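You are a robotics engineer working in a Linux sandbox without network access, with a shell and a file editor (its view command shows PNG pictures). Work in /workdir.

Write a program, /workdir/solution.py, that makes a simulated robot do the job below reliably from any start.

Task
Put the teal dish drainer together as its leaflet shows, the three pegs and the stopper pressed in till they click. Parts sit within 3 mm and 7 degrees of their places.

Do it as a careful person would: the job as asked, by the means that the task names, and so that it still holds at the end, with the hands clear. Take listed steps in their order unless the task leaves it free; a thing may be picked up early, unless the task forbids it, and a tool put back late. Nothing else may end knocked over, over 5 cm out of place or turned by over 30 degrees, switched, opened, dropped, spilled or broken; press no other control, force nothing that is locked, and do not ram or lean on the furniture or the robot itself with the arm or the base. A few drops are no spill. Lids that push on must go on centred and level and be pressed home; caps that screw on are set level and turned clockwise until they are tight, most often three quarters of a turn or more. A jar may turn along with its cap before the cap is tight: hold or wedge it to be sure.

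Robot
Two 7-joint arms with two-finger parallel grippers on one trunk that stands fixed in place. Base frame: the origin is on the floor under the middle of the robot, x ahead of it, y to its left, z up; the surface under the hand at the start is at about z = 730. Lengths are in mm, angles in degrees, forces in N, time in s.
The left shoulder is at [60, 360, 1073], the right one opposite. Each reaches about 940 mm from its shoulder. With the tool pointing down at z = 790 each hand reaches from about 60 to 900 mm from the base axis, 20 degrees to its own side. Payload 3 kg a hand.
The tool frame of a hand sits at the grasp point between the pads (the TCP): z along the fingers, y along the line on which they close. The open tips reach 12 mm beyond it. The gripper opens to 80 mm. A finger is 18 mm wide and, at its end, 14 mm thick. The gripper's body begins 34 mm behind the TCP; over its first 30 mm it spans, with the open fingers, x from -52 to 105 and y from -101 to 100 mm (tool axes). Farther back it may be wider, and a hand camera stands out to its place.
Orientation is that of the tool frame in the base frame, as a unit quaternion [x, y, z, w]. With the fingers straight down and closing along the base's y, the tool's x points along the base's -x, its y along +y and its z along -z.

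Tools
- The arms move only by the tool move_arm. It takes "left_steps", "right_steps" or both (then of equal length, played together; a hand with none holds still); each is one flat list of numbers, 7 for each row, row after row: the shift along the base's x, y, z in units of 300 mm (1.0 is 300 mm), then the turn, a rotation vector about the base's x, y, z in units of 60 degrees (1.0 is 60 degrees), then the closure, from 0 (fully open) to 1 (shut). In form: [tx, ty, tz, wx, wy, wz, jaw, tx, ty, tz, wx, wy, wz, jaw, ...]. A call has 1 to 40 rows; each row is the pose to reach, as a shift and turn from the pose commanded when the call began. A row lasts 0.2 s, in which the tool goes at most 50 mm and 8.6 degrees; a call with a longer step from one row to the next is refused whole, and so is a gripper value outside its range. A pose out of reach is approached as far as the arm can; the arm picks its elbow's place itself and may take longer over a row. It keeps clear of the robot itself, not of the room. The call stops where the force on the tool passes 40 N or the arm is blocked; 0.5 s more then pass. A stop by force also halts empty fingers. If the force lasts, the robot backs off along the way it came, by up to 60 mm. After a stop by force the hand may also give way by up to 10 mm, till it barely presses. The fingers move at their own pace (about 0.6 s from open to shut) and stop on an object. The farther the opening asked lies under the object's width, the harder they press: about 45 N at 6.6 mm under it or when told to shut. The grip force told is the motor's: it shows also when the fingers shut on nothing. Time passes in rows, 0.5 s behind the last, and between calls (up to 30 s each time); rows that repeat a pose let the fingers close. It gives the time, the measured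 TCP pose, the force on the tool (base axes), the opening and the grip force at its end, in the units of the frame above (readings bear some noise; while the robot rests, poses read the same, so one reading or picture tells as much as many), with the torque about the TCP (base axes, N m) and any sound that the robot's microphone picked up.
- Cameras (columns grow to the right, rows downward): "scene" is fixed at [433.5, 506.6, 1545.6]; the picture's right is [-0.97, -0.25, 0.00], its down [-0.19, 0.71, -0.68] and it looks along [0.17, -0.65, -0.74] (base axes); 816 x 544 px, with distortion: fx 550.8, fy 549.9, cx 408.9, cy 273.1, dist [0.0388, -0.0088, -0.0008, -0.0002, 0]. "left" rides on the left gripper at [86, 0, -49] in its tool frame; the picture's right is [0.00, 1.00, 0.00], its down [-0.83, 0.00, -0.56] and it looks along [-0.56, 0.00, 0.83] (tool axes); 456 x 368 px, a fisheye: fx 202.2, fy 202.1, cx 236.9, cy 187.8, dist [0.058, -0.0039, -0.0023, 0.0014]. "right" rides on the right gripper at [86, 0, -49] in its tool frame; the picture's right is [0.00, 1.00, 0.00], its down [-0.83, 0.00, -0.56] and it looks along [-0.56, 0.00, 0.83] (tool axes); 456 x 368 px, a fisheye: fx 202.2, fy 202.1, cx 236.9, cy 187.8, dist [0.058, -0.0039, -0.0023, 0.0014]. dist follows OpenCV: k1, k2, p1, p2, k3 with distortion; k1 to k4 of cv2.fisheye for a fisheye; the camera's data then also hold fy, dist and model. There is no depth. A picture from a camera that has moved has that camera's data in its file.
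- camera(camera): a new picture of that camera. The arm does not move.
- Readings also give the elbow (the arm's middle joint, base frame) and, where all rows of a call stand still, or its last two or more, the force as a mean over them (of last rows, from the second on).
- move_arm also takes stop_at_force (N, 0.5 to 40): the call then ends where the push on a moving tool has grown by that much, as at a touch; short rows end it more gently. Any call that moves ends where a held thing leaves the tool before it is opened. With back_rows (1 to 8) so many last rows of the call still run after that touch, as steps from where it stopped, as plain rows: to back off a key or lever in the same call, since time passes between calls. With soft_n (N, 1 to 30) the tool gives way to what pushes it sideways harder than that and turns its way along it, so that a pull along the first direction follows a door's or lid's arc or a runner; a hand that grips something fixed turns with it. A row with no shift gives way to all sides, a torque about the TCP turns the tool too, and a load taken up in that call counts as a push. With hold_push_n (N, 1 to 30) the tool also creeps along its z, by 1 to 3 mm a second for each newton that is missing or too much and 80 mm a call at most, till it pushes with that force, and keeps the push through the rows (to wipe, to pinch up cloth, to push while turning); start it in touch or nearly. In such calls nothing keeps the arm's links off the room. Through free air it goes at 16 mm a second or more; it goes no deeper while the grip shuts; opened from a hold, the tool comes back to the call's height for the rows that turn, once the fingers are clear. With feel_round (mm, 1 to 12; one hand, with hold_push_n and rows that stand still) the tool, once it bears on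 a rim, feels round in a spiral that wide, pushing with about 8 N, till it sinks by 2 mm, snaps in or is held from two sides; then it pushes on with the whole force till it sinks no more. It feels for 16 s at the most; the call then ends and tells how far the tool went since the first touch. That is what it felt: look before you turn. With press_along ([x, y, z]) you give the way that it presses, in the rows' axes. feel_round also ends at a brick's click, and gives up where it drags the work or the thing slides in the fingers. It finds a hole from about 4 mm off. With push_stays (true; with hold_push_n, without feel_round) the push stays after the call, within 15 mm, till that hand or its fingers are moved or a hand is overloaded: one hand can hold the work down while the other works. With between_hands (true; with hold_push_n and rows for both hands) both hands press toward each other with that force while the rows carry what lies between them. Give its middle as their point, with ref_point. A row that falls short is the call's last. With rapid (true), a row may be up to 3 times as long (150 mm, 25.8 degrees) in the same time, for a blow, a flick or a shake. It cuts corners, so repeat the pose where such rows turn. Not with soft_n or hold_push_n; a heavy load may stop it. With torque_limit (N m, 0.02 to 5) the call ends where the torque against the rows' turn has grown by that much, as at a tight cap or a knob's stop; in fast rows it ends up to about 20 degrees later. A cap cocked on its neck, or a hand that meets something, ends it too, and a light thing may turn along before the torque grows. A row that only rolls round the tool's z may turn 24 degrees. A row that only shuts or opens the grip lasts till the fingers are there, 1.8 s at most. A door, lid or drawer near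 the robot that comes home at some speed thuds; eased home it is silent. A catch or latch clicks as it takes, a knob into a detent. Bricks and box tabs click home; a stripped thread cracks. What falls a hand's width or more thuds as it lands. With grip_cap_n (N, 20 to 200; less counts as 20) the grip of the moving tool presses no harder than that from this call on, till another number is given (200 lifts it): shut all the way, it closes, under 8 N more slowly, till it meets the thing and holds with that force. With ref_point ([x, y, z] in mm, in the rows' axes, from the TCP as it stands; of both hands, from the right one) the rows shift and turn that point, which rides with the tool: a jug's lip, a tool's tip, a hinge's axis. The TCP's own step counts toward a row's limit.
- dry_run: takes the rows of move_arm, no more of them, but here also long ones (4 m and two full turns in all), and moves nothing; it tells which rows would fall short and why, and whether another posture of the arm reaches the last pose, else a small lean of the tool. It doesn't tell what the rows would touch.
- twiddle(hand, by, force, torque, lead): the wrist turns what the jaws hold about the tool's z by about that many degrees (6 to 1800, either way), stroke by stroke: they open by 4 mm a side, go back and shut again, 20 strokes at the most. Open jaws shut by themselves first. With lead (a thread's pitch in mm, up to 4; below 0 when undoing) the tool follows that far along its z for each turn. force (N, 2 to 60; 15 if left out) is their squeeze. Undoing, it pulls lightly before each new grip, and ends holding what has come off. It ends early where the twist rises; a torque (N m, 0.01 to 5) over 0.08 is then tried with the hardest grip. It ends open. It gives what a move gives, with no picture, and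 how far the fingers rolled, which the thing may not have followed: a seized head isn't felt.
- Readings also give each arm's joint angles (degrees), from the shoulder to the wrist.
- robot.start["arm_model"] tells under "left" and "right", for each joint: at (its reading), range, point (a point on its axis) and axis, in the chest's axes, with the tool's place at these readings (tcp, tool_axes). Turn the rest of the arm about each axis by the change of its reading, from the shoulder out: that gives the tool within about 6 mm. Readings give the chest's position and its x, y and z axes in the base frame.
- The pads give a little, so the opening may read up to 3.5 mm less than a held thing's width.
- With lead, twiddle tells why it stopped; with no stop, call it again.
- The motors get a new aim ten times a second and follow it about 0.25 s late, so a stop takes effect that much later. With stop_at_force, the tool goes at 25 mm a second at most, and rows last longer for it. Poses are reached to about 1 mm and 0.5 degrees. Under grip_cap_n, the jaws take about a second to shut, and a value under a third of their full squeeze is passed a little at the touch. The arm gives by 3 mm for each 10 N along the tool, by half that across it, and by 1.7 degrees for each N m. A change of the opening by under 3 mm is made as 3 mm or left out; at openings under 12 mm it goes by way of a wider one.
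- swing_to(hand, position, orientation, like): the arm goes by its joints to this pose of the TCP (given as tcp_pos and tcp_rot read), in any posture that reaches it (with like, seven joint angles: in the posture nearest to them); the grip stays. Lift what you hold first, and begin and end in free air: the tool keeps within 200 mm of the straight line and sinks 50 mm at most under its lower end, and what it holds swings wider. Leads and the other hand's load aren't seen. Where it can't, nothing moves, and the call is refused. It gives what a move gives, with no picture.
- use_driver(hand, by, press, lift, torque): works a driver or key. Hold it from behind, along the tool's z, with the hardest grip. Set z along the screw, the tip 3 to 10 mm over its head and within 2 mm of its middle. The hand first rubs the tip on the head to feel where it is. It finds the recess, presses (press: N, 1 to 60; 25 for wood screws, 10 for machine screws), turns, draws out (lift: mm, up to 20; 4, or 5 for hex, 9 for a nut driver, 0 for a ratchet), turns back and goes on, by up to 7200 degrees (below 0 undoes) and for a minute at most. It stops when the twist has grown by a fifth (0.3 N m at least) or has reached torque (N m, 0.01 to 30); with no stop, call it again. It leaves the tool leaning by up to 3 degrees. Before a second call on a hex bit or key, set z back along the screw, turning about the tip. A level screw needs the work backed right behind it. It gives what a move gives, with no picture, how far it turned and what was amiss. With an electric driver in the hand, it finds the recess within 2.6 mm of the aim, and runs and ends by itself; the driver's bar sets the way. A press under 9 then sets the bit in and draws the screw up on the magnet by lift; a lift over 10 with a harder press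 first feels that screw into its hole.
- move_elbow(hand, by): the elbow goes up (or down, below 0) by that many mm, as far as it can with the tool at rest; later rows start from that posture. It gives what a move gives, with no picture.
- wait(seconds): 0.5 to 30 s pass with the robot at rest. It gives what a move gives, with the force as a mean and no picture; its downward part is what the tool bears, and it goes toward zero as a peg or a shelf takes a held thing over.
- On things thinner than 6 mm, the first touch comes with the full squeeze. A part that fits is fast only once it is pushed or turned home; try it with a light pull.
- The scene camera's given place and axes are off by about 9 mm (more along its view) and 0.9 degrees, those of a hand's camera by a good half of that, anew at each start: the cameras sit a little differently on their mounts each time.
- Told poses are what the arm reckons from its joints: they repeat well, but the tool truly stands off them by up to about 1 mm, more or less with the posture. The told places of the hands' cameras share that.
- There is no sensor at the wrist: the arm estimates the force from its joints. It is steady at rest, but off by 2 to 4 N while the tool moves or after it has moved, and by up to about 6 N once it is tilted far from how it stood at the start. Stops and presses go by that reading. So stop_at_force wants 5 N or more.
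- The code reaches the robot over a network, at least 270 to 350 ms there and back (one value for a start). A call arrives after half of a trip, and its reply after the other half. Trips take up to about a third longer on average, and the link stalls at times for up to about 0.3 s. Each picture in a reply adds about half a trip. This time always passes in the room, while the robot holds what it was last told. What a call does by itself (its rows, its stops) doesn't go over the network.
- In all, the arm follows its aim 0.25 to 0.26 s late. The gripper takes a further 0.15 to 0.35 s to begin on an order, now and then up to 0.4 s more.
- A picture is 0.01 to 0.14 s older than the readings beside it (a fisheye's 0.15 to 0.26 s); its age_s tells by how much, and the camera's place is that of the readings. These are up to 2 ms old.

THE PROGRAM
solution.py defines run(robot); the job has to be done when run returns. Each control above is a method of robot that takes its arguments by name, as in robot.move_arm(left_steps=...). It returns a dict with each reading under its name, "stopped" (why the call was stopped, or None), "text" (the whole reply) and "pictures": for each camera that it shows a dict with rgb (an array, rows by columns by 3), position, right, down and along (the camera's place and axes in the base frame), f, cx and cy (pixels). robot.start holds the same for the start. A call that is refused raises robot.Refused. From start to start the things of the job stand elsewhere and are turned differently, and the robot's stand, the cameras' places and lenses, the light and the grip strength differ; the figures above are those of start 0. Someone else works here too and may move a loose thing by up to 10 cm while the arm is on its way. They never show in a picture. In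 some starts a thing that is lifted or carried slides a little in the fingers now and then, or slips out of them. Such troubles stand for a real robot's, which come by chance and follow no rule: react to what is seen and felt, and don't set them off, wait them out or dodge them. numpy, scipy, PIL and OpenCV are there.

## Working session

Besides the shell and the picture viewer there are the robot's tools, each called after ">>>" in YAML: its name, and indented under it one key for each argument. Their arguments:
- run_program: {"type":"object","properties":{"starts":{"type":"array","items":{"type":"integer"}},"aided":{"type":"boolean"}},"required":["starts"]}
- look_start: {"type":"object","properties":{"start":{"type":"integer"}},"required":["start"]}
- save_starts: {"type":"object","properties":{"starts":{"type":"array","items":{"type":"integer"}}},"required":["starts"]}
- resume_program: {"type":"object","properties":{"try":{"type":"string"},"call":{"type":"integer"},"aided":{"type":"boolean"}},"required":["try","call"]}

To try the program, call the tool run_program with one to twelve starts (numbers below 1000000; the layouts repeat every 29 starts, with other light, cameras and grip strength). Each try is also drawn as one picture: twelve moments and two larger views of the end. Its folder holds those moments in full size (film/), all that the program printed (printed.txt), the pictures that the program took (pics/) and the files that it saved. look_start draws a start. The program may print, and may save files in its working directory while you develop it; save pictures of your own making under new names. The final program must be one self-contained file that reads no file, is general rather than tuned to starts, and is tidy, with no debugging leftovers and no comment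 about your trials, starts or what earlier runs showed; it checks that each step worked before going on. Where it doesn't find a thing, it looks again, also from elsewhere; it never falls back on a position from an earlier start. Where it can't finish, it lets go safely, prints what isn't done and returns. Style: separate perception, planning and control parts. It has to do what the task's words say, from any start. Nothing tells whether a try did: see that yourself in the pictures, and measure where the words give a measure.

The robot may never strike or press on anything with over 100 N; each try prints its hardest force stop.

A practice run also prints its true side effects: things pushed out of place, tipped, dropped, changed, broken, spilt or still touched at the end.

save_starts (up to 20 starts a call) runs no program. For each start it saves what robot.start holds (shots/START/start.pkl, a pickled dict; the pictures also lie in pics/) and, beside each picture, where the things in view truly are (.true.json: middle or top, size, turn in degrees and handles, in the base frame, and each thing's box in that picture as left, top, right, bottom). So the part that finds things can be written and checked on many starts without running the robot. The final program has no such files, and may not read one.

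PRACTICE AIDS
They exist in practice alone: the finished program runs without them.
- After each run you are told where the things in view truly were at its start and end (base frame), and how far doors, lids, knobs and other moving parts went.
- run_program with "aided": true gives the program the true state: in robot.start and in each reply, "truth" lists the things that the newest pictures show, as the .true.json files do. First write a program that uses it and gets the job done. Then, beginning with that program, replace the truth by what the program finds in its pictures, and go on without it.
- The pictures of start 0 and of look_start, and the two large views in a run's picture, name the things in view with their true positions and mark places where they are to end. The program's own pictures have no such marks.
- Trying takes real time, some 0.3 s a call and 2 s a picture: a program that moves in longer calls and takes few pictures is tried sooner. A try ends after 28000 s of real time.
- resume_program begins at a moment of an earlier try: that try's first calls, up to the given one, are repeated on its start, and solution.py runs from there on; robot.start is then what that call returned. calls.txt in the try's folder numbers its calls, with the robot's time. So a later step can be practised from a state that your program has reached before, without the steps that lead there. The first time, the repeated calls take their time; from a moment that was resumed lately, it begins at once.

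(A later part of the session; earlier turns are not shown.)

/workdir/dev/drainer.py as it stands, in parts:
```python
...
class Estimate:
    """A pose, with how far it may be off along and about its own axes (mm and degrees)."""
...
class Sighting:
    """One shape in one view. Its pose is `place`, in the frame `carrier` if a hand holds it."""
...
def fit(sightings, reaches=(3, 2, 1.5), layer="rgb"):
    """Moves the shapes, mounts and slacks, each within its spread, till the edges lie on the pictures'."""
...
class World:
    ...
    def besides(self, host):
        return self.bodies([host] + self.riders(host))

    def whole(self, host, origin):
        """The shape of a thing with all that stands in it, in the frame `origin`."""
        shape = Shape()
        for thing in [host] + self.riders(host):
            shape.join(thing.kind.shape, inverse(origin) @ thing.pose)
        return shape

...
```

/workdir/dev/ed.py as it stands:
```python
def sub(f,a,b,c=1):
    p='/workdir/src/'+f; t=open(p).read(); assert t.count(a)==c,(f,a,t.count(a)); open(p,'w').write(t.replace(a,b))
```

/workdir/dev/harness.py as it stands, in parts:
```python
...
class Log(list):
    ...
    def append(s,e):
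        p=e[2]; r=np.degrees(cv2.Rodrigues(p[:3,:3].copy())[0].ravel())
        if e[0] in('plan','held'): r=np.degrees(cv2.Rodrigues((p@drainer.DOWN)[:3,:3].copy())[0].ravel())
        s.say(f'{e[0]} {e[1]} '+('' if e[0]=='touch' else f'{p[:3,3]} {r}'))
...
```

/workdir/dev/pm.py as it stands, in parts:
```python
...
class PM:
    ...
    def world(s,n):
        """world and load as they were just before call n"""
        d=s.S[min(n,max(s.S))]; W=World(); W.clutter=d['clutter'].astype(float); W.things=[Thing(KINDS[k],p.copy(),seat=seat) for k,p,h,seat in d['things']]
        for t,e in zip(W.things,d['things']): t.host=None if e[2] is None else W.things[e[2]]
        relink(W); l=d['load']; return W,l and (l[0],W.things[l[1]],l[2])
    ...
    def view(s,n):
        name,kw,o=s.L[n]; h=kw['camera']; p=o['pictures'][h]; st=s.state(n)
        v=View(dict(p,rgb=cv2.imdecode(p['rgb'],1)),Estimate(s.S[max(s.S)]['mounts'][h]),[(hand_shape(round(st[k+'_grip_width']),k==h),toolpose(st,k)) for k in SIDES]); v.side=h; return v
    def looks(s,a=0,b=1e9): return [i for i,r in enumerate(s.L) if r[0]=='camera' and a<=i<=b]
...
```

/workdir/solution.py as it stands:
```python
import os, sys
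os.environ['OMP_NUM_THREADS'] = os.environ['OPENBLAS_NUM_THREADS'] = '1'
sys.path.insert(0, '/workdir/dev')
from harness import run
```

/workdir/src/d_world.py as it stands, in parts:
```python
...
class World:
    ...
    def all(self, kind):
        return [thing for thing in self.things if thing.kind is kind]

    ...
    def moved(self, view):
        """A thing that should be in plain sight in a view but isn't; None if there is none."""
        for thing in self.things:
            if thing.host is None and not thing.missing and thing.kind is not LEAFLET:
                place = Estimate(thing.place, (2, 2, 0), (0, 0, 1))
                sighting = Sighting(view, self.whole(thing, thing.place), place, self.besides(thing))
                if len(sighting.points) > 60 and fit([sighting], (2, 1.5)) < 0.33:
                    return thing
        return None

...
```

View /workdir/v/pm.png

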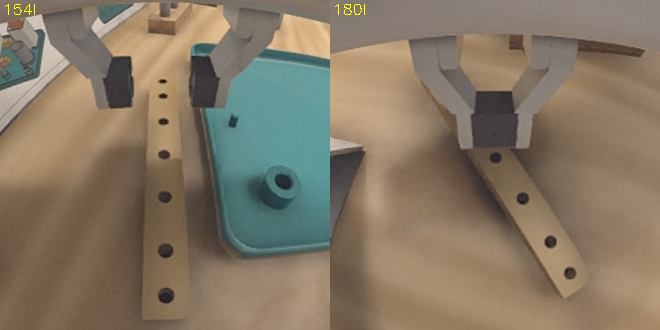

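>>> run_program:
  starts: [337,338,339,340,341,342,343,344,345]
  aided: true

```text
start 337: the program ran to its end; ended at 1409 s after 587 calls; force stops 0; side effects: none; picture: runs/038_start337/film.png
truly, at the start (base frame, mm): drainer base middle [556.0, -128.0, 740.0], turned 173.0 degrees; bamboo rail middle [793.0, 58.0, 739.0], turned 94.0 degrees; bamboo rail middle [846.0, -68.0, 739.0], turned -88.0 degrees; plate divider middle [510.0, 112.0, 778.0], turned -103.0 degrees; plate divider middle [549.0, 103.0, 778.0], turned -103.0 degrees; plate divider middle [588.0, 94.0, 778.0], turned -103.0 degrees; plate divider middle [627.0, 85.0, 778.0], turned -103.0 degrees; plate divider middle [666.0, 76.0, 778.0], turned -103.0 degrees; cutlery cup middle [457.0, -338.0, 772.0], turned -169.0 degrees; cup partition middle [751.0, -372.0, 786.0], turned -81.0 degrees; brush pot middle [618.0, -328.0, 760.0], turned 176.0 degrees; glass peg middle [782.0, -205.0, 783.0], turned -60.0 degrees; glass peg middle [805.0, -244.0, 783.0], turned -60.0 degrees; glass peg middle [827.0, -283.0, 783.0], turned -60.0 degrees; drain stopper middle [678.0, -374.0, 739.0], turned -24.0 degrees; divider block middle [588.0, 94.0, 741.0], turned -103.0 degrees
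truly, at the end (base frame, mm): drainer base middle [557.0, -128.0, 740.0], turned 173.0 degrees; bamboo rail middle [600.0, -206.0, 746.0], turned 173.0 degrees; bamboo rail middle [610.0, -127.0, 746.0], turned 173.0 degrees; plate divider middle [550.0, -160.0, 781.0], turned -97.0 degrees; plate divider middle [605.0, -166.0, 781.0], turned -97.0 degrees; plate divider middle [661.0, -173.0, 781.0], turned -97.0 degrees; plate divider middle [633.0, -170.0, 781.0], turned -96.0 degrees; plate divider middle [577.0, -163.0, 781.0], turned -97.0 degrees; cutlery cup middle [452.0, -173.0, 779.0], turned 173.0 degrees; cup partition middle [451.0, -173.0, 791.0], turned -7.0 degrees; brush pot middle [460.0, -98.0, 767.0], turned 169.0 degrees; glass peg middle [605.0, -67.0, 785.0], turned -67.0 degrees; glass peg middle [676.0, -76.0, 785.0], turned -67.0 degrees; glass peg middle [533.0, -58.0, 785.0], turned -66.0 degrees; drain stopper middle [455.0, -40.0, 746.0], turned -15.0 degrees; valve cover middle [570.0, -555.0, 749.0], turned -90.0 degrees
48 131s Looking again, as the brush pot is not where it was.
125 335s Looking again, as a part slipped out of the left hand.
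587 1409s The drainer is together.

start 338: the program ran to its end; ended at 1199 s after 499 calls; force stops 0; side effects: none; picture: runs/038_start338/film.png
truly, at the start (base frame, mm): drainer base middle [595.0, -71.0, 740.0], turned -176.0 degrees; bamboo rail middle [804.0, 51.0, 739.0], turned -90.0 degrees; bamboo rail middle [842.0, 30.0, 739.0], turned -90.0 degrees; plate divider middle [504.0, 217.0, 778.0], turned -126.0 degrees; plate divider middle [536.0, 193.0, 778.0], turned -126.0 degrees; plate divider middle [569.0, 170.0, 778.0], turned -126.0 degrees; plate divider middle [601.0, 146.0, 778.0], turned -126.0 degrees; plate divider middle [633.0, 123.0, 778.0], turned -126.0 degrees; cutlery cup middle [635.0, -402.0, 772.0], turned -9.0 degrees; cup partition middle [729.0, -258.0, 786.0], turned -82.0 degrees; brush pot middle [583.0, -298.0, 760.0], turned 52.0 degrees; glass peg middle [816.0, -101.0, 783.0], turned -80.0 degrees; glass peg middle [823.0, -145.0, 783.0], turned -80.0 degrees; glass peg middle [831.0, -190.0, 783.0], turned -80.0 degrees; drain stopper middle [774.0, -372.0, 739.0], turned -177.0 degrees; divider block middle [569.0, 170.0, 741.0], turned -126.0 degrees
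truly, at the end (base frame, mm): drainer base middle [596.0, -72.0, 740.0], turned -176.0 degrees; bamboo rail middle [653.0, -141.0, 746.0], turned 4.0 degrees; bamboo rail middle [647.0, -61.0, 746.0], turned -176.0 degrees; plate divider middle [678.0, -100.0, 781.0], turned -86.0 degrees; plate divider middle [651.0, -102.0, 781.0], turned -86.0 degrees; plate divider middle [623.0, -104.0, 781.0], turned -86.0 degrees; plate divider middle [594.0, -105.0, 781.0], turned -86.0 degrees; plate divider middle [706.0, -98.0, 781.0], turned -86.0 degrees; cutlery cup middle [500.0, -136.0, 779.0], turned 3.0 degrees; cup partition middle [499.0, -136.0, 791.0], turned 3.0 degrees; brush pot middle [495.0, -61.0, 767.0], turned 56.0 degrees; glass peg middle [559.0, -8.0, 785.0], turned -86.0 degrees; glass peg middle [631.0, -4.0, 785.0], turned -86.0 degrees; glass peg middle [703.0, 1.0, 785.0], turned -86.0 degrees; drain stopper middle [479.0, -6.0, 746.0], turned -174.0 degrees; valve cover middle [570.0, -505.0, 749.0], turned -90.0 degrees
499 1199s The drainer is together.

start 339: the program ran to its end; ended at 1211 s after 509 calls; force stops 0; side effects: none; picture: runs/038_start339/film.png
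truly, at the start (base frame, mm): drainer base middle [655.0, 4.0, 740.0], turned -90.0 degrees; bamboo rail middle [798.0, 58.0, 739.0], turned -90.0 degrees; bamboo rail middle [836.0, 74.0, 739.0], turned -89.0 degrees; plate divider middle [684.0, 263.0, 778.0], turned -85.0 degrees; plate divider middle [723.0, 267.0, 778.0], turned -85.0 degrees; plate divider middle [763.0, 270.0, 778.0], turned -85.0 degrees; plate divider middle [803.0, 274.0, 778.0], turned -85.0 degrees; plate divider middle [843.0, 277.0, 778.0], turned -85.0 degrees; cutlery cup middle [470.0, 3.0, 772.0], turned 97.0 degrees; cup partition middle [680.0, -223.0, 786.0], turned -96.0 degrees; brush pot middle [470.0, -100.0, 760.0], turned 145.0 degrees; glass peg middle [843.0, -88.0, 783.0], turned -101.0 degrees; glass peg middle [834.0, -132.0, 783.0], turned -101.0 degrees; glass peg middle [825.0, -176.0, 783.0], turned -101.0 degrees; drain stopper middle [549.0, -188.0, 739.0], turned 152.0 degrees; slotted block middle [680.0, -223.0, 743.0], turned -96.0 degrees
truly, at the end (base frame, mm): drainer base middle [654.0, 4.0, 740.0], turned -90.0 degrees; bamboo rail middle [725.0, 57.0, 746.0], turned -90.0 degrees; bamboo rail middle [645.0, 57.0, 746.0], turned -90.0 degrees; plate divider middle [684.0, 113.0, 781.0], turned 1.0 degrees; plate divider middle [685.0, 85.0, 781.0], turned 1.0 degrees; plate divider middle [685.0, 57.0, 781.0], turned 1.0 degrees; plate divider middle [685.0, 30.0, 781.0], turned 1.0 degrees; plate divider middle [685.0, 1.0, 781.0], turned 0.0 degrees; cutlery cup middle [713.0, -95.0, 779.0], turned 91.0 degrees; cup partition middle [712.0, -95.0, 791.0], turned -89.0 degrees; brush pot middle [637.0, -96.0, 767.0], turned 146.0 degrees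; glass peg middle [588.0, -28.0, 785.0], turned -105.0 degrees; glass peg middle [588.0, 44.0, 785.0], turned -105.0 degrees; glass peg middle [588.0, 116.0, 785.0], turned -105.0 degrees; drain stopper middle [581.0, -108.0, 746.0], turned 152.0 degrees; valve cover middle [570.0, -455.0, 749.0], turned -90.0 degrees
509 1211s The drainer is together.

start 340: the program ran to its end; ended at 1265 s after 524 calls; force stops 0; side effects: none; picture: runs/038_start340/film.png
truly, at the start (base frame, mm): drainer base middle [585.0, 13.0, 740.0], turned 1.0 degrees; bamboo rail middle [896.0, 338.0, 739.0], turned -89.0 degrees; bamboo rail middle [847.0, 73.0, 739.0], turned -58.0 degrees; plate divider middle [632.0, 271.0, 778.0], turned -76.0 degrees; plate divider middle [671.0, 281.0, 778.0], turned -76.0 degrees; plate divider middle [709.0, 290.0, 778.0], turned -76.0 degrees; plate divider middle [748.0, 300.0, 778.0], turned -76.0 degrees; plate divider middle [787.0, 309.0, 778.0], turned -76.0 degrees; cutlery cup middle [562.0, -217.0, 772.0], turned -118.0 degrees; cup partition middle [694.0, -220.0, 786.0], turned -53.0 degrees; brush pot middle [885.0, -291.0, 760.0], turned 125.0 degrees; glass peg middle [786.0, -79.0, 783.0], turned -78.0 degrees; glass peg middle [795.0, -123.0, 783.0], turned -78.0 degrees; glass peg middle [805.0, -167.0, 783.0], turned -78.0 degrees; drain stopper middle [702.0, -317.0, 739.0], turned -143.0 degrees; divider block middle [709.0, 290.0, 741.0], turned -76.0 degrees
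truly, at the end (base frame, mm): drainer base middle [585.0, 13.0, 740.0], turned 1.0 degrees; bamboo rail middle [534.0, 4.0, 746.0], turned 1.0 degrees; bamboo rail middle [532.0, 84.0, 746.0], turned 1.0 degrees; plate divider middle [476.0, 44.0, 781.0], turned -88.0 degrees; plate divider middle [505.0, 44.0, 781.0], turned -88.0 degrees; plate divider middle [533.0, 45.0, 781.0], turned -88.0 degrees; plate divider middle [561.0, 45.0, 781.0], turned -88.0 degrees; plate divider middle [589.0, 46.0, 781.0], turned -88.0 degrees; cutlery cup middle [684.0, 73.0, 779.0], turned -179.0 degrees; cup partition middle [684.0, 73.0, 791.0], turned 1.0 degrees; brush pot middle [685.0, -2.0, 767.0], turned 145.0 degrees; glass peg middle [619.0, -52.0, 785.0], turned -74.0 degrees; glass peg middle [547.0, -54.0, 785.0], turned -74.0 degrees; glass peg middle [475.0, -55.0, 785.0], turned -74.0 degrees; drain stopper middle [699.0, -58.0, 746.0], turned -142.0 degrees; valve cover middle [620.0, -455.0, 749.0], turned -90.0 degrees
360 874s Looking again, as the brush pot is not where it was.
524 1265s The drainer is together.

start 341: the program ran to its end; ended at 1217 s after 518 calls; force stops 0; side effects: none; picture: runs/038_start341/film.png
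truly, at the start (base frame, mm): drainer base middle [625.0, -36.0, 740.0], turned -87.0 degrees; bamboo rail middle [778.0, 65.0, 739.0], turned -84.0 degrees; bamboo rail middle [838.0, 55.0, 739.0], turned 81.0 degrees; plate divider middle [455.0, 208.0, 778.0], turned -77.0 degrees; plate divider middle [494.0, 217.0, 778.0], turned -77.0 degrees; plate divider middle [533.0, 225.0, 778.0], turned -77.0 degrees; plate divider middle [572.0, 234.0, 778.0], turned -77.0 degrees; plate divider middle [611.0, 243.0, 778.0], turned -77.0 degrees; cutlery cup middle [501.0, -320.0, 772.0], turned -170.0 degrees; cup partition middle [711.0, -331.0, 786.0], turned -92.0 degrees; brush pot middle [675.0, -423.0, 760.0], turned -169.0 degrees; glass peg middle [843.0, -142.0, 783.0], turned -93.0 degrees; glass peg middle [840.0, -187.0, 783.0], turned -93.0 degrees; glass peg middle [838.0, -231.0, 783.0], turned -93.0 degrees; drain stopper middle [731.0, -237.0, 739.0], turned -102.0 degrees; divider block middle [533.0, 225.0, 741.0], turned -77.0 degrees
truly, at the end (base frame, mm): drainer base middle [626.0, -36.0, 740.0], turned -87.0 degrees; bamboo rail middle [695.0, 19.0, 746.0], turned -87.0 degrees; bamboo rail middle [615.0, 15.0, 746.0], turned 93.0 degrees; plate divider middle [656.0, -11.0, 781.0], turned 3.0 degrees; plate divider middle [657.0, -39.0, 781.0], turned 3.0 degrees; plate divider middle [651.0, 73.0, 781.0], turned 3.0 degrees; plate divider middle [654.0, 17.0, 781.0], turned 3.0 degrees; plate divider middle [653.0, 45.0, 781.0], turned 3.0 degrees; cutlery cup middle [690.0, -133.0, 779.0], turned -87.0 degrees; cup partition middle [690.0, -133.0, 791.0], turned -87.0 degrees; brush pot middle [614.0, -138.0, 767.0], turned -167.0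 degrees; glass peg middle [562.0, -72.0, 785.0], turned -101.0 degrees; glass peg middle [558.0, 0.0, 785.0], turned -87.0 degrees; glass peg middle [554.0, 72.0, 785.0], turned -87.0 degrees; drain stopper middle [558.0, -152.0, 746.0], turned -98.0 degrees; valve cover middle [570.0, -505.0, 749.0], turned -90.0 degrees
80 199s Looking again, as a part slipped out of the left hand.
518 1216s The drainer is together.

start 342: the program ran to its end; ended at 1240 s after 515 calls; force stops 0; side effects: none; picture: runs/038_start342/film.png
truly, at the start (base frame, mm): drainer base middle [563.0, -6.0, 740.0], turned 11.0 degrees; bamboo rail middle [783.0, 109.0, 739.0], turned 94.0 degrees; bamboo rail middle [843.0, 178.0, 739.0], turned -96.0 degrees; plate divider middle [561.0, 219.0, 778.0], turned -76.0 degrees; plate divider middle [600.0, 229.0, 778.0], turned -76.0 degrees; plate divider middle [639.0, 238.0, 778.0], turned -76.0 degrees; plate divider middle [678.0, 247.0, 778.0], turned -76.0 degrees; plate divider middle [717.0, 257.0, 778.0], turned -76.0 degrees; cutlery cup middle [553.0, -229.0, 772.0], turned 174.0 degrees; cup partition middle [653.0, -283.0, 786.0], turned -91.0 degrees; brush pot middle [531.0, -376.0, 760.0], turned -153.0 degrees; glass peg middle [796.0, -119.0, 783.0], turned -92.0 degrees; glass peg middle [795.0, -164.0, 783.0], turned -92.0 degrees; glass peg middle [794.0, -209.0, 783.0], turned -92.0 degrees; drain stopper middle [758.0, -357.0, 739.0], turned 142.0 degrees; divider block middle [639.0, 238.0, 741.0], turned -76.0 degrees
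truly, at the end (base frame, mm): drainer base middle [563.0, -6.0, 740.0], turned 11.0 degrees; bamboo rail middle [498.0, 55.0, 746.0], turned 11.0 degrees; bamboo rail middle [514.0, -24.0, 746.0], turned -168.0 degrees; plate divider middle [560.0, 27.0, 781.0], turned -79.0 degrees; plate divider middle [506.0, 16.0, 781.0], turned -79.0 degrees; plate divider middle [534.0, 21.0, 781.0], turned -78.0 degrees; plate divider middle [479.0, 10.0, 781.0], turned -79.0 degrees; plate divider middle [451.0, 5.0, 781.0], turned -78.0 degrees; cutlery cup middle [650.0, 72.0, 779.0], turned -168.0 degrees; cup partition middle [650.0, 72.0, 791.0], turned -168.0 degrees; brush pot middle [665.0, -3.0, 767.0], turned -157.0 degrees; glass peg middle [608.0, -64.0, 785.0], turned -93.0 degrees; glass peg middle [537.0, -78.0, 785.0], turned -94.0 degrees; glass peg middle [467.0, -93.0, 785.0], turned -93.0 degrees; drain stopper middle [688.0, -56.0, 746.0], turned 139.0 degrees; valve cover middle [570.0, -505.0, 749.0], turned -90.0 degrees
353 851s Looking again, as the brush pot is not where it was.
515 1240s The drainer is together.

start 343: the program ran to its end; ended at 1282 s after 533 calls; force stops 0; side effects: none; picture: runs/038_start343/film.png
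truly, at the start (base frame, mm): drainer base middle [594.0, -38.0, 740.0], turned -104.0 degrees; bamboo rail middle [766.0, 117.0, 739.0], turned -94.0 degrees; bamboo rail middle [824.0, 83.0, 739.0], turned -88.0 degrees; plate divider middle [495.0, 295.0, 778.0], turned -82.0 degrees; plate divider middle [535.0, 300.0, 778.0], turned -82.0 degrees; plate divider middle [574.0, 306.0, 778.0], turned -82.0 degrees; plate divider middle [614.0, 312.0, 778.0], turned -82.0 degrees; plate divider middle [653.0, 318.0, 778.0], turned -82.0 degrees; cutlery cup middle [808.0, -363.0, 772.0], turned -17.0 degrees; cup partition middle [798.0, -273.0, 786.0], turned -96.0 degrees; brush pot middle [681.0, -326.0, 760.0], turned 84.0 degrees; glass peg middle [804.0, -102.0, 783.0], turned -104.0 degrees; glass peg middle [793.0, -146.0, 783.0], turned -104.0 degrees; glass peg middle [782.0, -190.0, 783.0], turned -104.0 degrees; drain stopper middle [518.0, -273.0, 739.0], turned 98.0 degrees; divider block middle [574.0, 306.0, 741.0], turned -82.0 degrees
truly, at the end (base frame, mm): drainer base middle [594.0, -37.0, 740.0], turned -104.0 degrees; bamboo rail middle [678.0, -5.0, 746.0], turned -105.0 degrees; bamboo rail middle [600.0, 15.0, 746.0], turned -105.0 degrees; plate divider middle [646.0, 32.0, 781.0], turned -14.0 degrees; plate divider middle [653.0, 59.0, 781.0], turned -14.0 degrees; plate divider middle [625.0, -49.0, 781.0], turned -14.0 degrees; plate divider middle [632.0, -22.0, 781.0], turned -14.0 degrees; plate divider middle [639.0, 5.0, 781.0], turned -14.0 degrees; cutlery cup middle [626.0, -148.0, 779.0], turned -104.0 degrees; cup partition middle [626.0, -148.0, 791.0], turned -104.0 degrees; brush pot middle [552.0, -130.0,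 767.0], turned 55.0 degrees; glass peg middle [522.0, -52.0, 785.0], turned -104.0 degrees; glass peg middle [541.0, 18.0, 785.0], turned -105.0 degrees; glass peg middle [559.0, 87.0, 785.0], turned -105.0 degrees; drain stopper middle [495.0, -127.0, 746.0], turned 98.0 degrees; valve cover middle [570.0, -455.0, 749.0], turned -90.0 degrees
86 218s Looking again, as the rail is not where it was.
533 1281s The drainer is together.

start 344: the program ran to its end; ended at 1308 s after 525 calls; force stops 0; side effects: none; picture: runs/038_start344/film.png
truly, at the start (base frame, mm): drainer base middle [581.0, 27.0, 740.0], turned 172.0 degrees; bamboo rail middle [780.0, 50.0, 739.0], turned -92.0 degrees; bamboo rail middle [834.0, 132.0, 739.0], turned 97.0 degrees; plate divider middle [574.0, 257.0, 778.0], turned -88.0 degrees; plate divider middle [614.0, 258.0, 778.0], turned -88.0 degrees; plate divider middle [654.0, 260.0, 778.0], turned -88.0 degrees; plate divider middle [693.0, 262.0, 778.0], turned -88.0 degrees; plate divider middle [733.0, 263.0, 778.0], turned -88.0 degrees; cutlery cup middle [495.0, -221.0, 772.0], turned 20.0 degrees; cup partition middle [776.0, -338.0, 786.0], turned -121.0 degrees; brush pot middle [621.0, -263.0, 760.0], turned -141.0 degrees; glass peg middle [705.0, -151.0, 783.0], turned -67.0 degrees; glass peg middle [723.0, -193.0, 783.0], turned -67.0 degrees; glass peg middle [740.0, -234.0, 783.0], turned -67.0 degrees; drain stopper middle [876.0, -275.0, 739.0], turned -91.0 degrees; divider block middle [654.0, 260.0, 741.0], turned -88.0 degrees
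truly, at the end (base frame, mm): drainer base middle [582.0, 27.0, 740.0], turned 172.0 degrees; bamboo rail middle [622.0, -51.0, 746.0], turned -9.0 degrees; bamboo rail middle [634.0, 28.0, 746.0], turned 171.0 degrees; plate divider middle [683.0, -20.0, 781.0], turned -99.0 degrees; plate divider middle [655.0, -16.0, 781.0], turned -98.0 degrees; plate divider middle [628.0, -11.0, 781.0], turned -98.0 degrees; plate divider middle [600.0, -7.0, 781.0], turned -98.0 degrees; plate divider middle [572.0, -3.0, 781.0], turned -98.0 degrees; cutlery cup middle [475.0, -15.0, 779.0], turned -9.0 degrees; cup partition middle [474.0, -15.0, 791.0], turned 171.0 degrees; brush pot middle [486.0, 60.0, 767.0], turned -135.0 degrees; glass peg middle [560.0, 97.0, 785.0], turned -84.0 degrees; glass peg middle [631.0, 87.0, 785.0], turned -68.0 degrees; glass peg middle [702.0, 76.0, 785.0], turned -69.0 degrees; drain stopper middle [482.0, 117.0, 746.0], turned -10.0 degrees; valve cover middle [570.0, -505.0, 749.0], turned -90.0 degrees
46 131s Looking again, as the slotted block is not where it was.
525 1308s The drainer is together.

start 345: the program ran to its end; ended at 1375 s after 565 calls; force stops 0; side effects: none; picture: runs/038_start345/film.png
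truly, at the start (base frame, mm): drainer base middle [628.0, 39.0, 740.0], turned -83.0 degrees; bamboo rail middle [778.0, 155.0, 739.0], turned 91.0 degrees; bamboo rail middle [835.0, 115.0, 739.0], turned -89.0 degrees; plate divider middle [567.0, 287.0, 778.0], turned -76.0 degrees; plate divider middle [606.0, 297.0, 778.0], turned -76.0 degrees; plate divider middle [645.0, 306.0, 778.0], turned -76.0 degrees; plate divider middle [683.0, 316.0, 778.0], turned -76.0 degrees; plate divider middle [722.0, 325.0, 778.0], turned -76.0 degrees; cutlery cup middle [502.0, -198.0, 772.0], turned 43.0 degrees; cup partition middle [710.0, -255.0, 786.0], turned -110.0 degrees; brush pot middle [622.0, -179.0, 760.0], turned -53.0 degrees; glass peg middle [817.0, -83.0, 783.0], turned -103.0 degrees; glass peg middle [807.0, -127.0, 783.0], turned -103.0 degrees; glass peg middle [796.0, -170.0, 783.0], turned -103.0 degrees; drain stopper middle [770.0, -336.0, 739.0], turned 19.0 degrees; slotted block middle [710.0, -255.0, 743.0], turned -110.0 degrees
truly, at the end (base frame, mm): drainer base middle [627.0, 38.0, 740.0], turned -82.0 degrees; bamboo rail middle [692.0, 100.0, 746.0], turned 98.0 degrees; bamboo rail middle [612.0, 88.0, 746.0], turned -82.0 degrees; plate divider middle [644.0, 150.0, 781.0], turned 8.0 degrees; plate divider middle [648.0, 122.0, 781.0], turned 8.0 degrees; plate divider middle [652.0, 94.0, 781.0], turned -172.0 degrees; plate divider middle [656.0, 67.0, 781.0], turned -172.0 degrees; plate divider middle [660.0, 39.0, 781.0], turned 8.0 degrees; cutlery cup middle [699.0, -52.0, 779.0], turned 98.0 degrees; cup partition middle [699.0, -53.0, 791.0], turned -82.0 degrees; brush pot middle [623.0, -64.0, 767.0], turned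 -105.0 degrees; glass peg middle [566.0, -2.0, 785.0], turned -98.0 degrees; glass peg middle [556.0, 69.0, 785.0], turned -97.0 degrees; glass peg middle [547.0, 141.0, 785.0], turned -98.0 degrees; drain stopper middle [569.0, -82.0, 746.0], turned 42.0 degrees; valve cover middle [570.0, -455.0, 749.0], turned -90.0 degrees
188 456s Looking again, as a part slipped out of the left hand.
565 1374s The drainer is together.
```

```bash
cd /workdir && export OMP_NUM_THREADS=1; for r in runs/038_*; do echo "== $r"; grep -E "heard (thud|pop|crack)|STOP|PRINT|NOTE find|RESCUE|RELOC|REFUSED|Traceback|thumb.*False" $r/dbg.txt | cut -c1-130; done; sed -n '/^  46 /,/^  89 /p' runs/038_start344/dbg.txt | grep -E "slotted|PRINT|track" | cut -c1-140; grep -m1 "slotted" runs/038_start344/dbg.txt; grep -E "brush pot \[" runs/038_start3{37,40,42}/dbg.txt | cut -c1-140; grep -E "rail \[" runs/038_start343/dbg.txt | cut -c1-120
```

```text
== runs/038_start337
  48   131s PRINT Looking again, as the brush pot is not where it was.
 124   334s STOP stopped in row 5 (left hand): the held thing left the tool; the commanded pose is now the measured one
 125   335s PRINT Looking again, as a part slipped out of the left hand.
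 587  1409s PRINT The drainer is together.
== runs/038_start338
 499  1199s PRINT The drainer is together.
== runs/038_start339
 509  1211s PRINT The drainer is together.
== runs/038_start340
 360   874s PRINT Looking again, as the brush pot is not where it was.
 524  1265s PRINT The drainer is together.
== runs/038_start341
  79   197s STOP stopped in row 5 (left hand): the held thing left the tool; the commanded pose is now the measured one
  80   199s PRINT Looking again, as a part slipped out of the left hand.
 518  1216s PRINT The drainer is together.
== runs/038_start342
 353   851s PRINT Looking again, as the brush pot is not where it was.
 515  1240s PRINT The drainer is together.
== runs/038_start343
  86   218s PRINT Looking again, as the rail is not where it was.
 533  1281s PRINT The drainer is together.
== runs/038_start344
  46   131s PRINT Looking again, as the slotted block is not where it was.
 525  1308s PRINT The drainer is together.
== runs/038_start345
 187   454s STOP stopped in row 5 (left hand): the held thing left the tool; the commanded pose is now the measured one
 188   456s PRINT Looking again, as a part slipped out of the left hand.
 268   646s NOTE find divider [0.09, 0.1, 0.11, 0.09, 0.8, 0.3] [605.1 297.3 736.9] [  0.5   0.8 -76.1]
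 565  1374s PRINT The drainer is together.
  46   131s track stopper 0.73 [0.7 0.3 0. ] [0. 0. 0.]
  46   131s PRINT Looking again, as the slotted block is not where it was.
  42    92s slotted block [0.67, 0.35, 0.35, 0.38, 0.25] [ 774.6 -337.9  730. ] [ 0. -0. 59.]
runs/038_start337/dbg.txt:  44    94s brush pot [0.66, 0.31, 0.26, 0.38, 0.31] [ 618.2 -328.1  730. ] [0. 0. 0.]
runs/038_start337/dbg.txt:  91   226s brush pot [0.66, 0.29, 0.42, 0.34, 0.26, 0.16] [ 696.3 -300.1  730. ] [0. 0. 0.]
runs/038_start337/dbg.txt: 167   428s brush pot [0.67, 0.3, 0.24, 0.4, 0.35, 0.7] [ 696.1 -300.2  730. ] [0. 0. 0.]
runs/038_start340/dbg.txt:  44    91s brush pot [0.65, 0.29, 0.29, 0.35, 0.22] [ 886.3 -291.2  730. ] [0. 0. 0.]
runs/038_start340/dbg.txt: 404   970s brush pot [0.64, 0.33, 0.28, 0.22, 0.45, 0.21] [ 895.8 -224.5  730. ] [0. 0. 0.]
runs/038_start342/dbg.txt:  40    89s brush pot [0.74, 0.28, 0.24, 0.41, 0.36] [ 530.5 -375.   730. ] [0. 0. 0.]
runs/038_start342/dbg.txt: 396   948s brush pot [0.7, 0.33, 0.39, 0.41, 0.2, 0.28] [ 477.  -392.7  730. ] [0. 0. 0.]
  44    93s rail [0.78, 0.78, 0.59, 0.61, 0.54] [765.6 116.6 730. ] [-0.   0.  86.3]
  44    93s rail [0.73, 0.79, 0.15, 0.39, 0.3] [822.9  82.7 730. ] [-0.   0.  91.8]
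 130   314s rail [0.78, 0.63, 0.59, 0.58, 0.51, 0.28] [783.7  56.6 730. ] [-0.   0.  83.9]
 130   314s rail [0.0, 0.73, 0.24, 0.35, 0.26, 0.76] [823.1  83.  730. ] [-0.   0.  91.8]
```

```bash
cd /workdir && cat build.py; python3 build.py final; wc solution.py; grep -nE "DEBUG|pickle|open\(|truth|start[0-9]|run 0|TODO" solution.py; awk 'length>120' solution.py | wc -l; python3 -m pyflakes solution.py 2>&1 | head; sed -n 1,32p solution.py; grep -n "#" solution.py | grep -v "# ===" | cut -c1-150
```

```text
import glob,sys,re
txt=''.join(open(f).read() for f in sorted(glob.glob('/workdir/src/*.py')))
open('/workdir/dev/drainer.py','w').write(txt.rstrip()+'\n')
clean=re.sub(r'\n\n\nDEBUG = \[\]\n','\n',txt); clean=re.sub(r'(?m)^ *DEBUG\.append.*\n','',clean).rstrip()+'\n'
assert 'DEBUG' not in clean; compile(clean,'solution','exec'); open('/workdir/dev/clean.py','w').write(clean)
if 'final' in sys.argv: open('/workdir/solution.py','w').write(clean)
  2516  15084 125303 solution.py
2405:    def move_into_the_open(self, ways, host, seat):
2438:            if not (self.move_into_the_open(ways, host, seat) or self.bring_nearer(loose)):
0
python3.13: No module named pyflakes
"""Assembles the teal dish drainer in the order of its leaflet.

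The file has five parts: geometry, the models of the kit and the hand, perception (pictures to poses),
planning (poses to grasps and routes), and control (moves, and the job itself).
Lengths are in mm and poses are 4 x 4 matrices in the robot's base frame, unless a name says otherwise.
"""
import copy
import heapq
import itertools
from dataclasses import dataclass
from functools import cache, cached_property

import cv2
import numpy as np
from scipy import fft, ndimage
from scipy.spatial import ConvexHull
from scipy.spatial.transform import Rotation


# ======================================================================================================
# Geometry
# ======================================================================================================

UP = np.array([0.0, 0.0, 1.0])


def unit(vectors):
    vectors = np.asarray(vectors, float)
    return vectors / (np.linalg.norm(vectors, axis=-1, keepdims=True) + 1e-12)


def frame(position=(0, 0, 0), axes=np.eye(3)):
21:# Geometry
214:        self.silhouette_only = False    # whether an outline fails to show against the shape itself
308:# Models of the kit and the hand. A part's frame lies in the middle of its underside, z up.
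465:    heights: tuple              # of the grasp point over its underside, the best first
466:    openings: tuple             # to take it with, the best first
467:    release: float              # by how much the fingers open to let it go
468:    entry: float                # how far it sinks from the first touch to its seat
469:    offsets: tuple = (0,)       # of the grasp point along its x axis
478:    period: float               # the turn after which it looks the same; 0 if it is round
479:    cues: tuple = ()            # the picture layers and heights by which it is found on the table
480:    sure: float = 0.5           # the support from which it counts as found
481:    tint: str = None            # the picture layer in which it stands out
483:    pinches: tuple = ()         # where to take it if it has fallen over: x, z, the closing axis and the width
484:    shortfall: float = 0.0      # by how much the fingertips may stay short of such a place on flat sides
485:    riders: tuple = ()          # the parts that come standing in it, with their places
529:# The leaflet's steps in their order: the part, what it goes into, and its seats there.
542:# Perception: cameras, and fitting a shape's edges to pictures
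770:# Perception: finding things on the table, and keeping track of them
786:    home: tuple = None          # the block that it came in, and its place there
787:    seat: np.ndarray = None     # its seat in its host, once it is built in
1117:        self.scenery = self.clutter > 0     # where there was clutter from the first
1161:    # ---- From a survey of the whole table
1259:            if kind is RAIL and pose[2, 2] < 0:     # its holes go right through, so either side may be its top
1276:    # ---- From a close look
1337:# Planning: reach, clearance, routes, grasps and viewpoints
1344:ROLL_RANGE, ROLL_MIDDLE = 150.0, -45.0      # of the left hand's yaw against the arm's bearing
1345:LEAST_BEND = 4.0                            # of the tool against the forearm, toward the trunk
1349:SAG = 22.0                                  # room under a carried part, in case it slides in the fingers
1350:SKYLINE = TABLE + 116                       # hands travel above every loose thing, wherever it may be by then
1354:EASY, AWKWARD = 5.0, 8.5                    # costs of a transfer
1356:MEETING = np.array([520.0, 0.0, 1000.0])    # where one hand passes a part to the other
1544:    grip: np.ndarray        # the tool's pose in the part's frame
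1546:    goal: np.ndarray        # the part's place in its new host: the seat, or the seat turned round
1558:    swing: np.ndarray       # how the closing fingers turn the part square to themselves, in its frame
1559:    lands: bool = False     # whether the fingertips go on down to what the part lies on
1566:    meeting: np.ndarray     # the part's pose while it is passed
1568:    coming: list = None     # the corners of the other hand's way to the meeting
1577:    footing: np.ndarray     # in the part's frame
1578:    touch: np.ndarray       # the tool's pose on the footing
1580:    goal: np.ndarray        # of the footing
1908:# Control: the arms, grippers and cameras
1977:                self.readings = self.robot.wait(seconds=1)      # for the empty fingers to meet
2048:# Control: the job
2052:AROUND_BASE = ((65, 10, 220), (0, 25, 260), (0, -20, 200), (-75, 10, 220), (-150, 0, 220))    # yaw, lean, distance
2056:PAD_GIVE = 3.05     # how much less than a part's width the opening may read in a good grip
2057:PATIENCE = 7        # how many rounds in a row may pass without headway
2059:# Where a part is tried, one after the other, if it does not go in: along and across the fingers, and its yaw.
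2071:    grip: np.ndarray                # the tool's pose in the part's frame, as last measured
2073:    first_grip: np.ndarray = None   # the same as it was taken
2074:    stance: np.ndarray = None       # the part's pose when the fingers closed on it
2083:    # ---- Looking round
2136:    # ---- Moving about
2183:    # ---- Taking
2253:    # ---- Setting down
2284:        descent = [(entry + 7, 4, 7), (entry + 2.5, 3, 7), (max(entry - 9, -2), 1.6, 6)]    # height, stride, force
2373:    # ---- The steps
```

```bash
cd /workdir && grep -E "slotted block" runs/038_start344/dbg.txt | cut -c1-130; cat > /tmp/unused.py <<'EOF'
import ast,re,collections
src=open('/workdir/solution.py').read(); tree=ast.parse(src); words=collections.Counter(re.findall(r'[A-Za-z_]\w*',re.sub(r'"""[\s\S]*?"""|#.*','',src)))
for n in ast.walk(tree):
    names=[]
    if isinstance(n,(ast.FunctionDef,ast.ClassDef)): names=[n.name]
    if isinstance(n,(ast.Import,ast.ImportFrom)): names=[a.asname or a.name for a in n.names]
    for x in names:
        if words[x]<2 and not x.startswith('__'): print('unused',x)
    if isinstance(n,ast.FunctionDef):
        st={x.id for x in ast.walk(n) if isinstance(x,ast.Name) and isinstance(x.ctx,ast.Store)}|{a.arg for a in n.args.args}
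        ld={x.id for x in ast.walk(n) if isinstance(x,ast.Name) and isinstance(x.ctx,ast.Load)}
        if u:=st-ld-{'_','self'}: print('local',n.name,u)
for n in tree.body:
    if isinstance(n,ast.Assign):
        for x in ast.walk(n.targets[0]):
            if isinstance(x,ast.Name) and words[x.id]<2: print('const',x.id)
import builtins
defined={x.id for x in ast.walk(tree) if isinstance(x,ast.Name) and isinstance(x.ctx,ast.Store)}|{n.name for n in ast.walk(tree) if isinstance(n,(ast.FunctionDef,ast.ClassDef,ast.ExceptHandler))}|{a.arg for a in ast.walk(tree) if isinstance(a,ast.arg)}|{a.name for a in ast.walk(tree) if isinstance(a,ast.alias)}|set(dir(builtins))
print('undefined',{x.id for x in ast.walk(tree) if isinstance(x,ast.Name)}-defined)
EOF
python3 /tmp/unused.py; cp solution.py sol_039.py; cat dev/verdict.py; df -h /workdir | tail -1
```

```text
  42    92s slotted block [0.67, 0.35, 0.35, 0.38, 0.25] [ 774.6 -337.9  730. ] [ 0. -0. 59.]
  46   131s PRINT Looking again, as the slotted block is not where it was.
  89   228s slotted block [0.68, 0.34, 0.25, 0.23, 0.31, 0.72] [ 774.6 -337.8  730. ] [-0.   0.  58.7]
 460  1161s track slotted block 0.69 [ 0.2 -0.9 -0. ] [-0.   0.  -0.1]
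 525  1308s slotted block [0.62, 0.4, 0.26, 0.28, 0.24, 0.65] [ 775.1 -338.3  730. ] [-0.  -0.  58.4]
undefined {'np'}
"""reads lines 'start: base x y yaw; rail x y z yaw ...' (true end poses, typed from the run's report)"""
import sys,numpy as np
NOM={'r':([(-52,72),(-52,-8)],746,0),'d':([(-52+x,32) for x in(-56,-28,0,28,56)],781,90),'c':([(100,58)],779,0),'w':([(100,58)],791,0),
     'o':([(100,-18)],767,None),'p':([(-112,-66),(-40,-66),(32,-66)],785,None),'s':([(112,-74)],746,None)}
for line in sys.stdin:
    if not line.strip(): continue
    name,rest=line.split(':'); items=[i.split() for i in rest.split(';')]
    bx,by,byaw=map(float,items[0][1:]); a=np.radians(byaw); R=np.array([[np.cos(a),np.sin(a)],[-np.sin(a),np.cos(a)]])
    used=set(); worst=(0,''); wz=0; wy=0
    for k,*v in items[1:]:
        v=list(map(float,v)); p=R@(np.array(v[:2])-(bx,by)); seats,z,yaw=NOM[k]
        i=int(np.argmin([np.hypot(*(p-s)) for s in seats])); used.add((k,i))
        worst=max(worst,(round(float(np.hypot(*(p-seats[i]))),1),k)); wz=max(wz,abs(v[2]-z))
        if yaw is not None: wy=max(wy,abs((v[3]-byaw-yaw+90)%180-90))
    print(name,f'seats {len(used)}/14, worst xy {worst}, z {wz}, turn {wy}')
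/dev/vda        252G   13G   69G  16% /
```

```bash
cd /workdir && export OMP_NUM_THREADS=1 && cat > /tmp/t4.py <<'EOF'
from pm import *
P=PM('038_start344')
for n in P.looks(43,46)+P.looks(90,96):
    W,_=P.world(n); v=P.view(n); out=[]
    for t in W.things:
        if t.host is None and not t.missing and t.kind is not LEAFLET:
            place=Estimate(t.place,(2,2,0),(0,0,1)); s=Sighting(v,W.whole(t,t.place),place,W.besides(t))
            if len(s.points)>30: out.append((t.kind.name,len(s.points),round(float(fit([s],(2,1.5))),2)))
    print(n,v.eye.round(),out)
EOF
./py /tmp/t4.py; ./py dev/pm.py 038_start344 all 1.5 46
```

```text
46 [ 770. -269.  819.] [('slotted block', 75, 0.26), ('stopper', 58, 0.73)]
93 [ 769. -269.  819.] [('slotted block', 76, 0.68), ('stopper', 58, 0.75)]
```

View /workdir/v/pm.png

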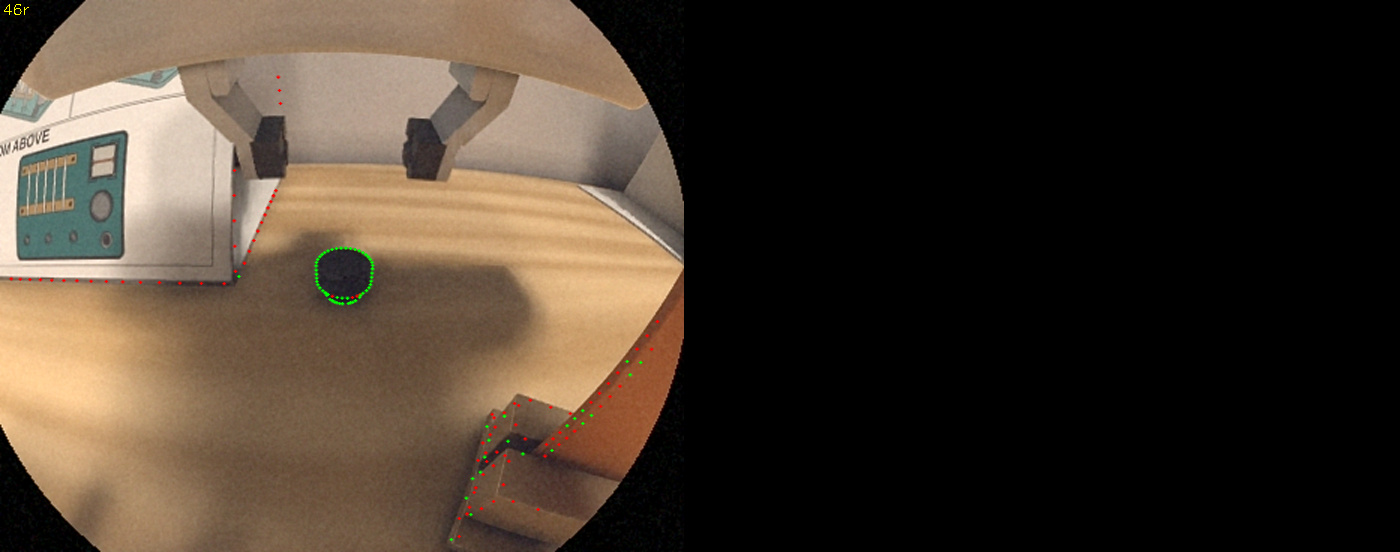

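```bash
cd /workdir && export OMP_NUM_THREADS=1 && grep -n "^def settle" -A14 src/d_world.py && cat > /tmp/t5.py <<'EOF'
from pm import *
for run,n in (('038_start344',46),('038_start337',48),('038_start340',360),('038_start342',353),('038_start343',86),('036_start335',384),('035_start321',72),('035_start326',85),('035_start328',46)):
    P=PM(run); W,_=P.world(n); v=P.view(n); out=[]
    for t in W.things:
        if t.host is None and not t.missing and t.kind is not LEAFLET:
            place=Estimate(t.place,(2,2,0),(0,0,1)); s=Sighting(v,W.whole(t,t.place),place,W.besides(t))
            if len(s.points)>60:
                a=fit([s],(2,1.5))
                if a<.45: out.append((t.kind.name,len(s.points),round(float(a),2),round(float(fit([s],(8,5,3,2,1.5))),2)))
    print(run,n,out)
EOF
./py /tmp/t5.py
```

```text
162:def settle(views, shape, pose, blockers=(), within=6, round_thing=False):
163-    """Fits a level shape that lies within some mm of the given pose. Gives its pose and its support."""
164-    degrees = 0 if round_thing else min(20, np.degrees(within / np.abs(shape.corners[:, :2]).max()))
165-    place = Estimate(pose, (30, 30, 0), (0, 0, 3 * degrees))
166-    sightings = [Sighting(view, shape, place, blockers) for view in views]
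167-    steps = min(8, round(within / 1.5))
168-    search(sightings, changes(x=(within, steps), y=(within, steps), rz=(degrees, steps)))
169-    borne = fit(sightings, (3, 2, 1.5))
170-    return place.pose, borne
171-
172-
173-def rim_support(views, pose, blockers):
174-    """What the stopper's rims add to its support. Against its own dark body they show only in some lights."""
175-    sightings = [Sighting(view, STOPPER_RIMS, Estimate(pose), blockers, hand_margin=0.7) for view in views]
176-    outer = 1
038_start344 46 [('slotted block', 75, 0.26, 0.67)]
038_start337 48 [('brush pot', 146, 0.14, 0.17)]
038_start340 360 [('brush pot', 147, 0.18, 0.2)]
038_start342 353 [('brush pot', 148, 0.16, 0.17)]
038_start343 86 [('rail', 148, 0.09, 0.12)]
036_start335 384 [('cutlery cup', 208, 0.13, 0.12)]
035_start321 72 [('rail', 183, 0.18, 0.17)]
035_start326 85 [('rail', 148, 0.02, 0.03)]
035_start328 46 []
```

```bash
cd /workdir && export OMP_NUM_THREADS=1 && cat > /tmp/e5.py <<'EOF'
from ed import sub
sub('d_world.py','''                if len(sighting.points) > 60 and fit([sighting], (2, 1.5)) < 0.33:
''','''                fits = (fit([sighting], reaches) for reaches in ((2, 1.5), (8, 5, 3, 2, 1.5)))
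                if len(sighting.points) > 60 and all(borne < 0.33 for borne in fits):
''')
EOF
./py /tmp/e5.py && python3 build.py final && python3 /tmp/unused.py && awk 'length>120' solution.py | wc -l && cat > /tmp/t6.py <<'EOF'
from pm import *
for run,n in (('038_start344',46),('038_start337',48)):
    P=PM(run); W,_=P.world(n); t=W.moved(P.view(n)); print(t and t.kind.name)
EOF
./py /tmp/t6.py; cp solution.py sol_039.py; rm -rf src_v10; cp -r src src_v10; head -3 solution.py
```

```text
undefined {'np'}
0
None
brush pot
"""Assembles the teal dish drainer in the order of its leaflet.

The file has five parts: geometry, the models of the kit and the hand, perception (pictures to poses),
```

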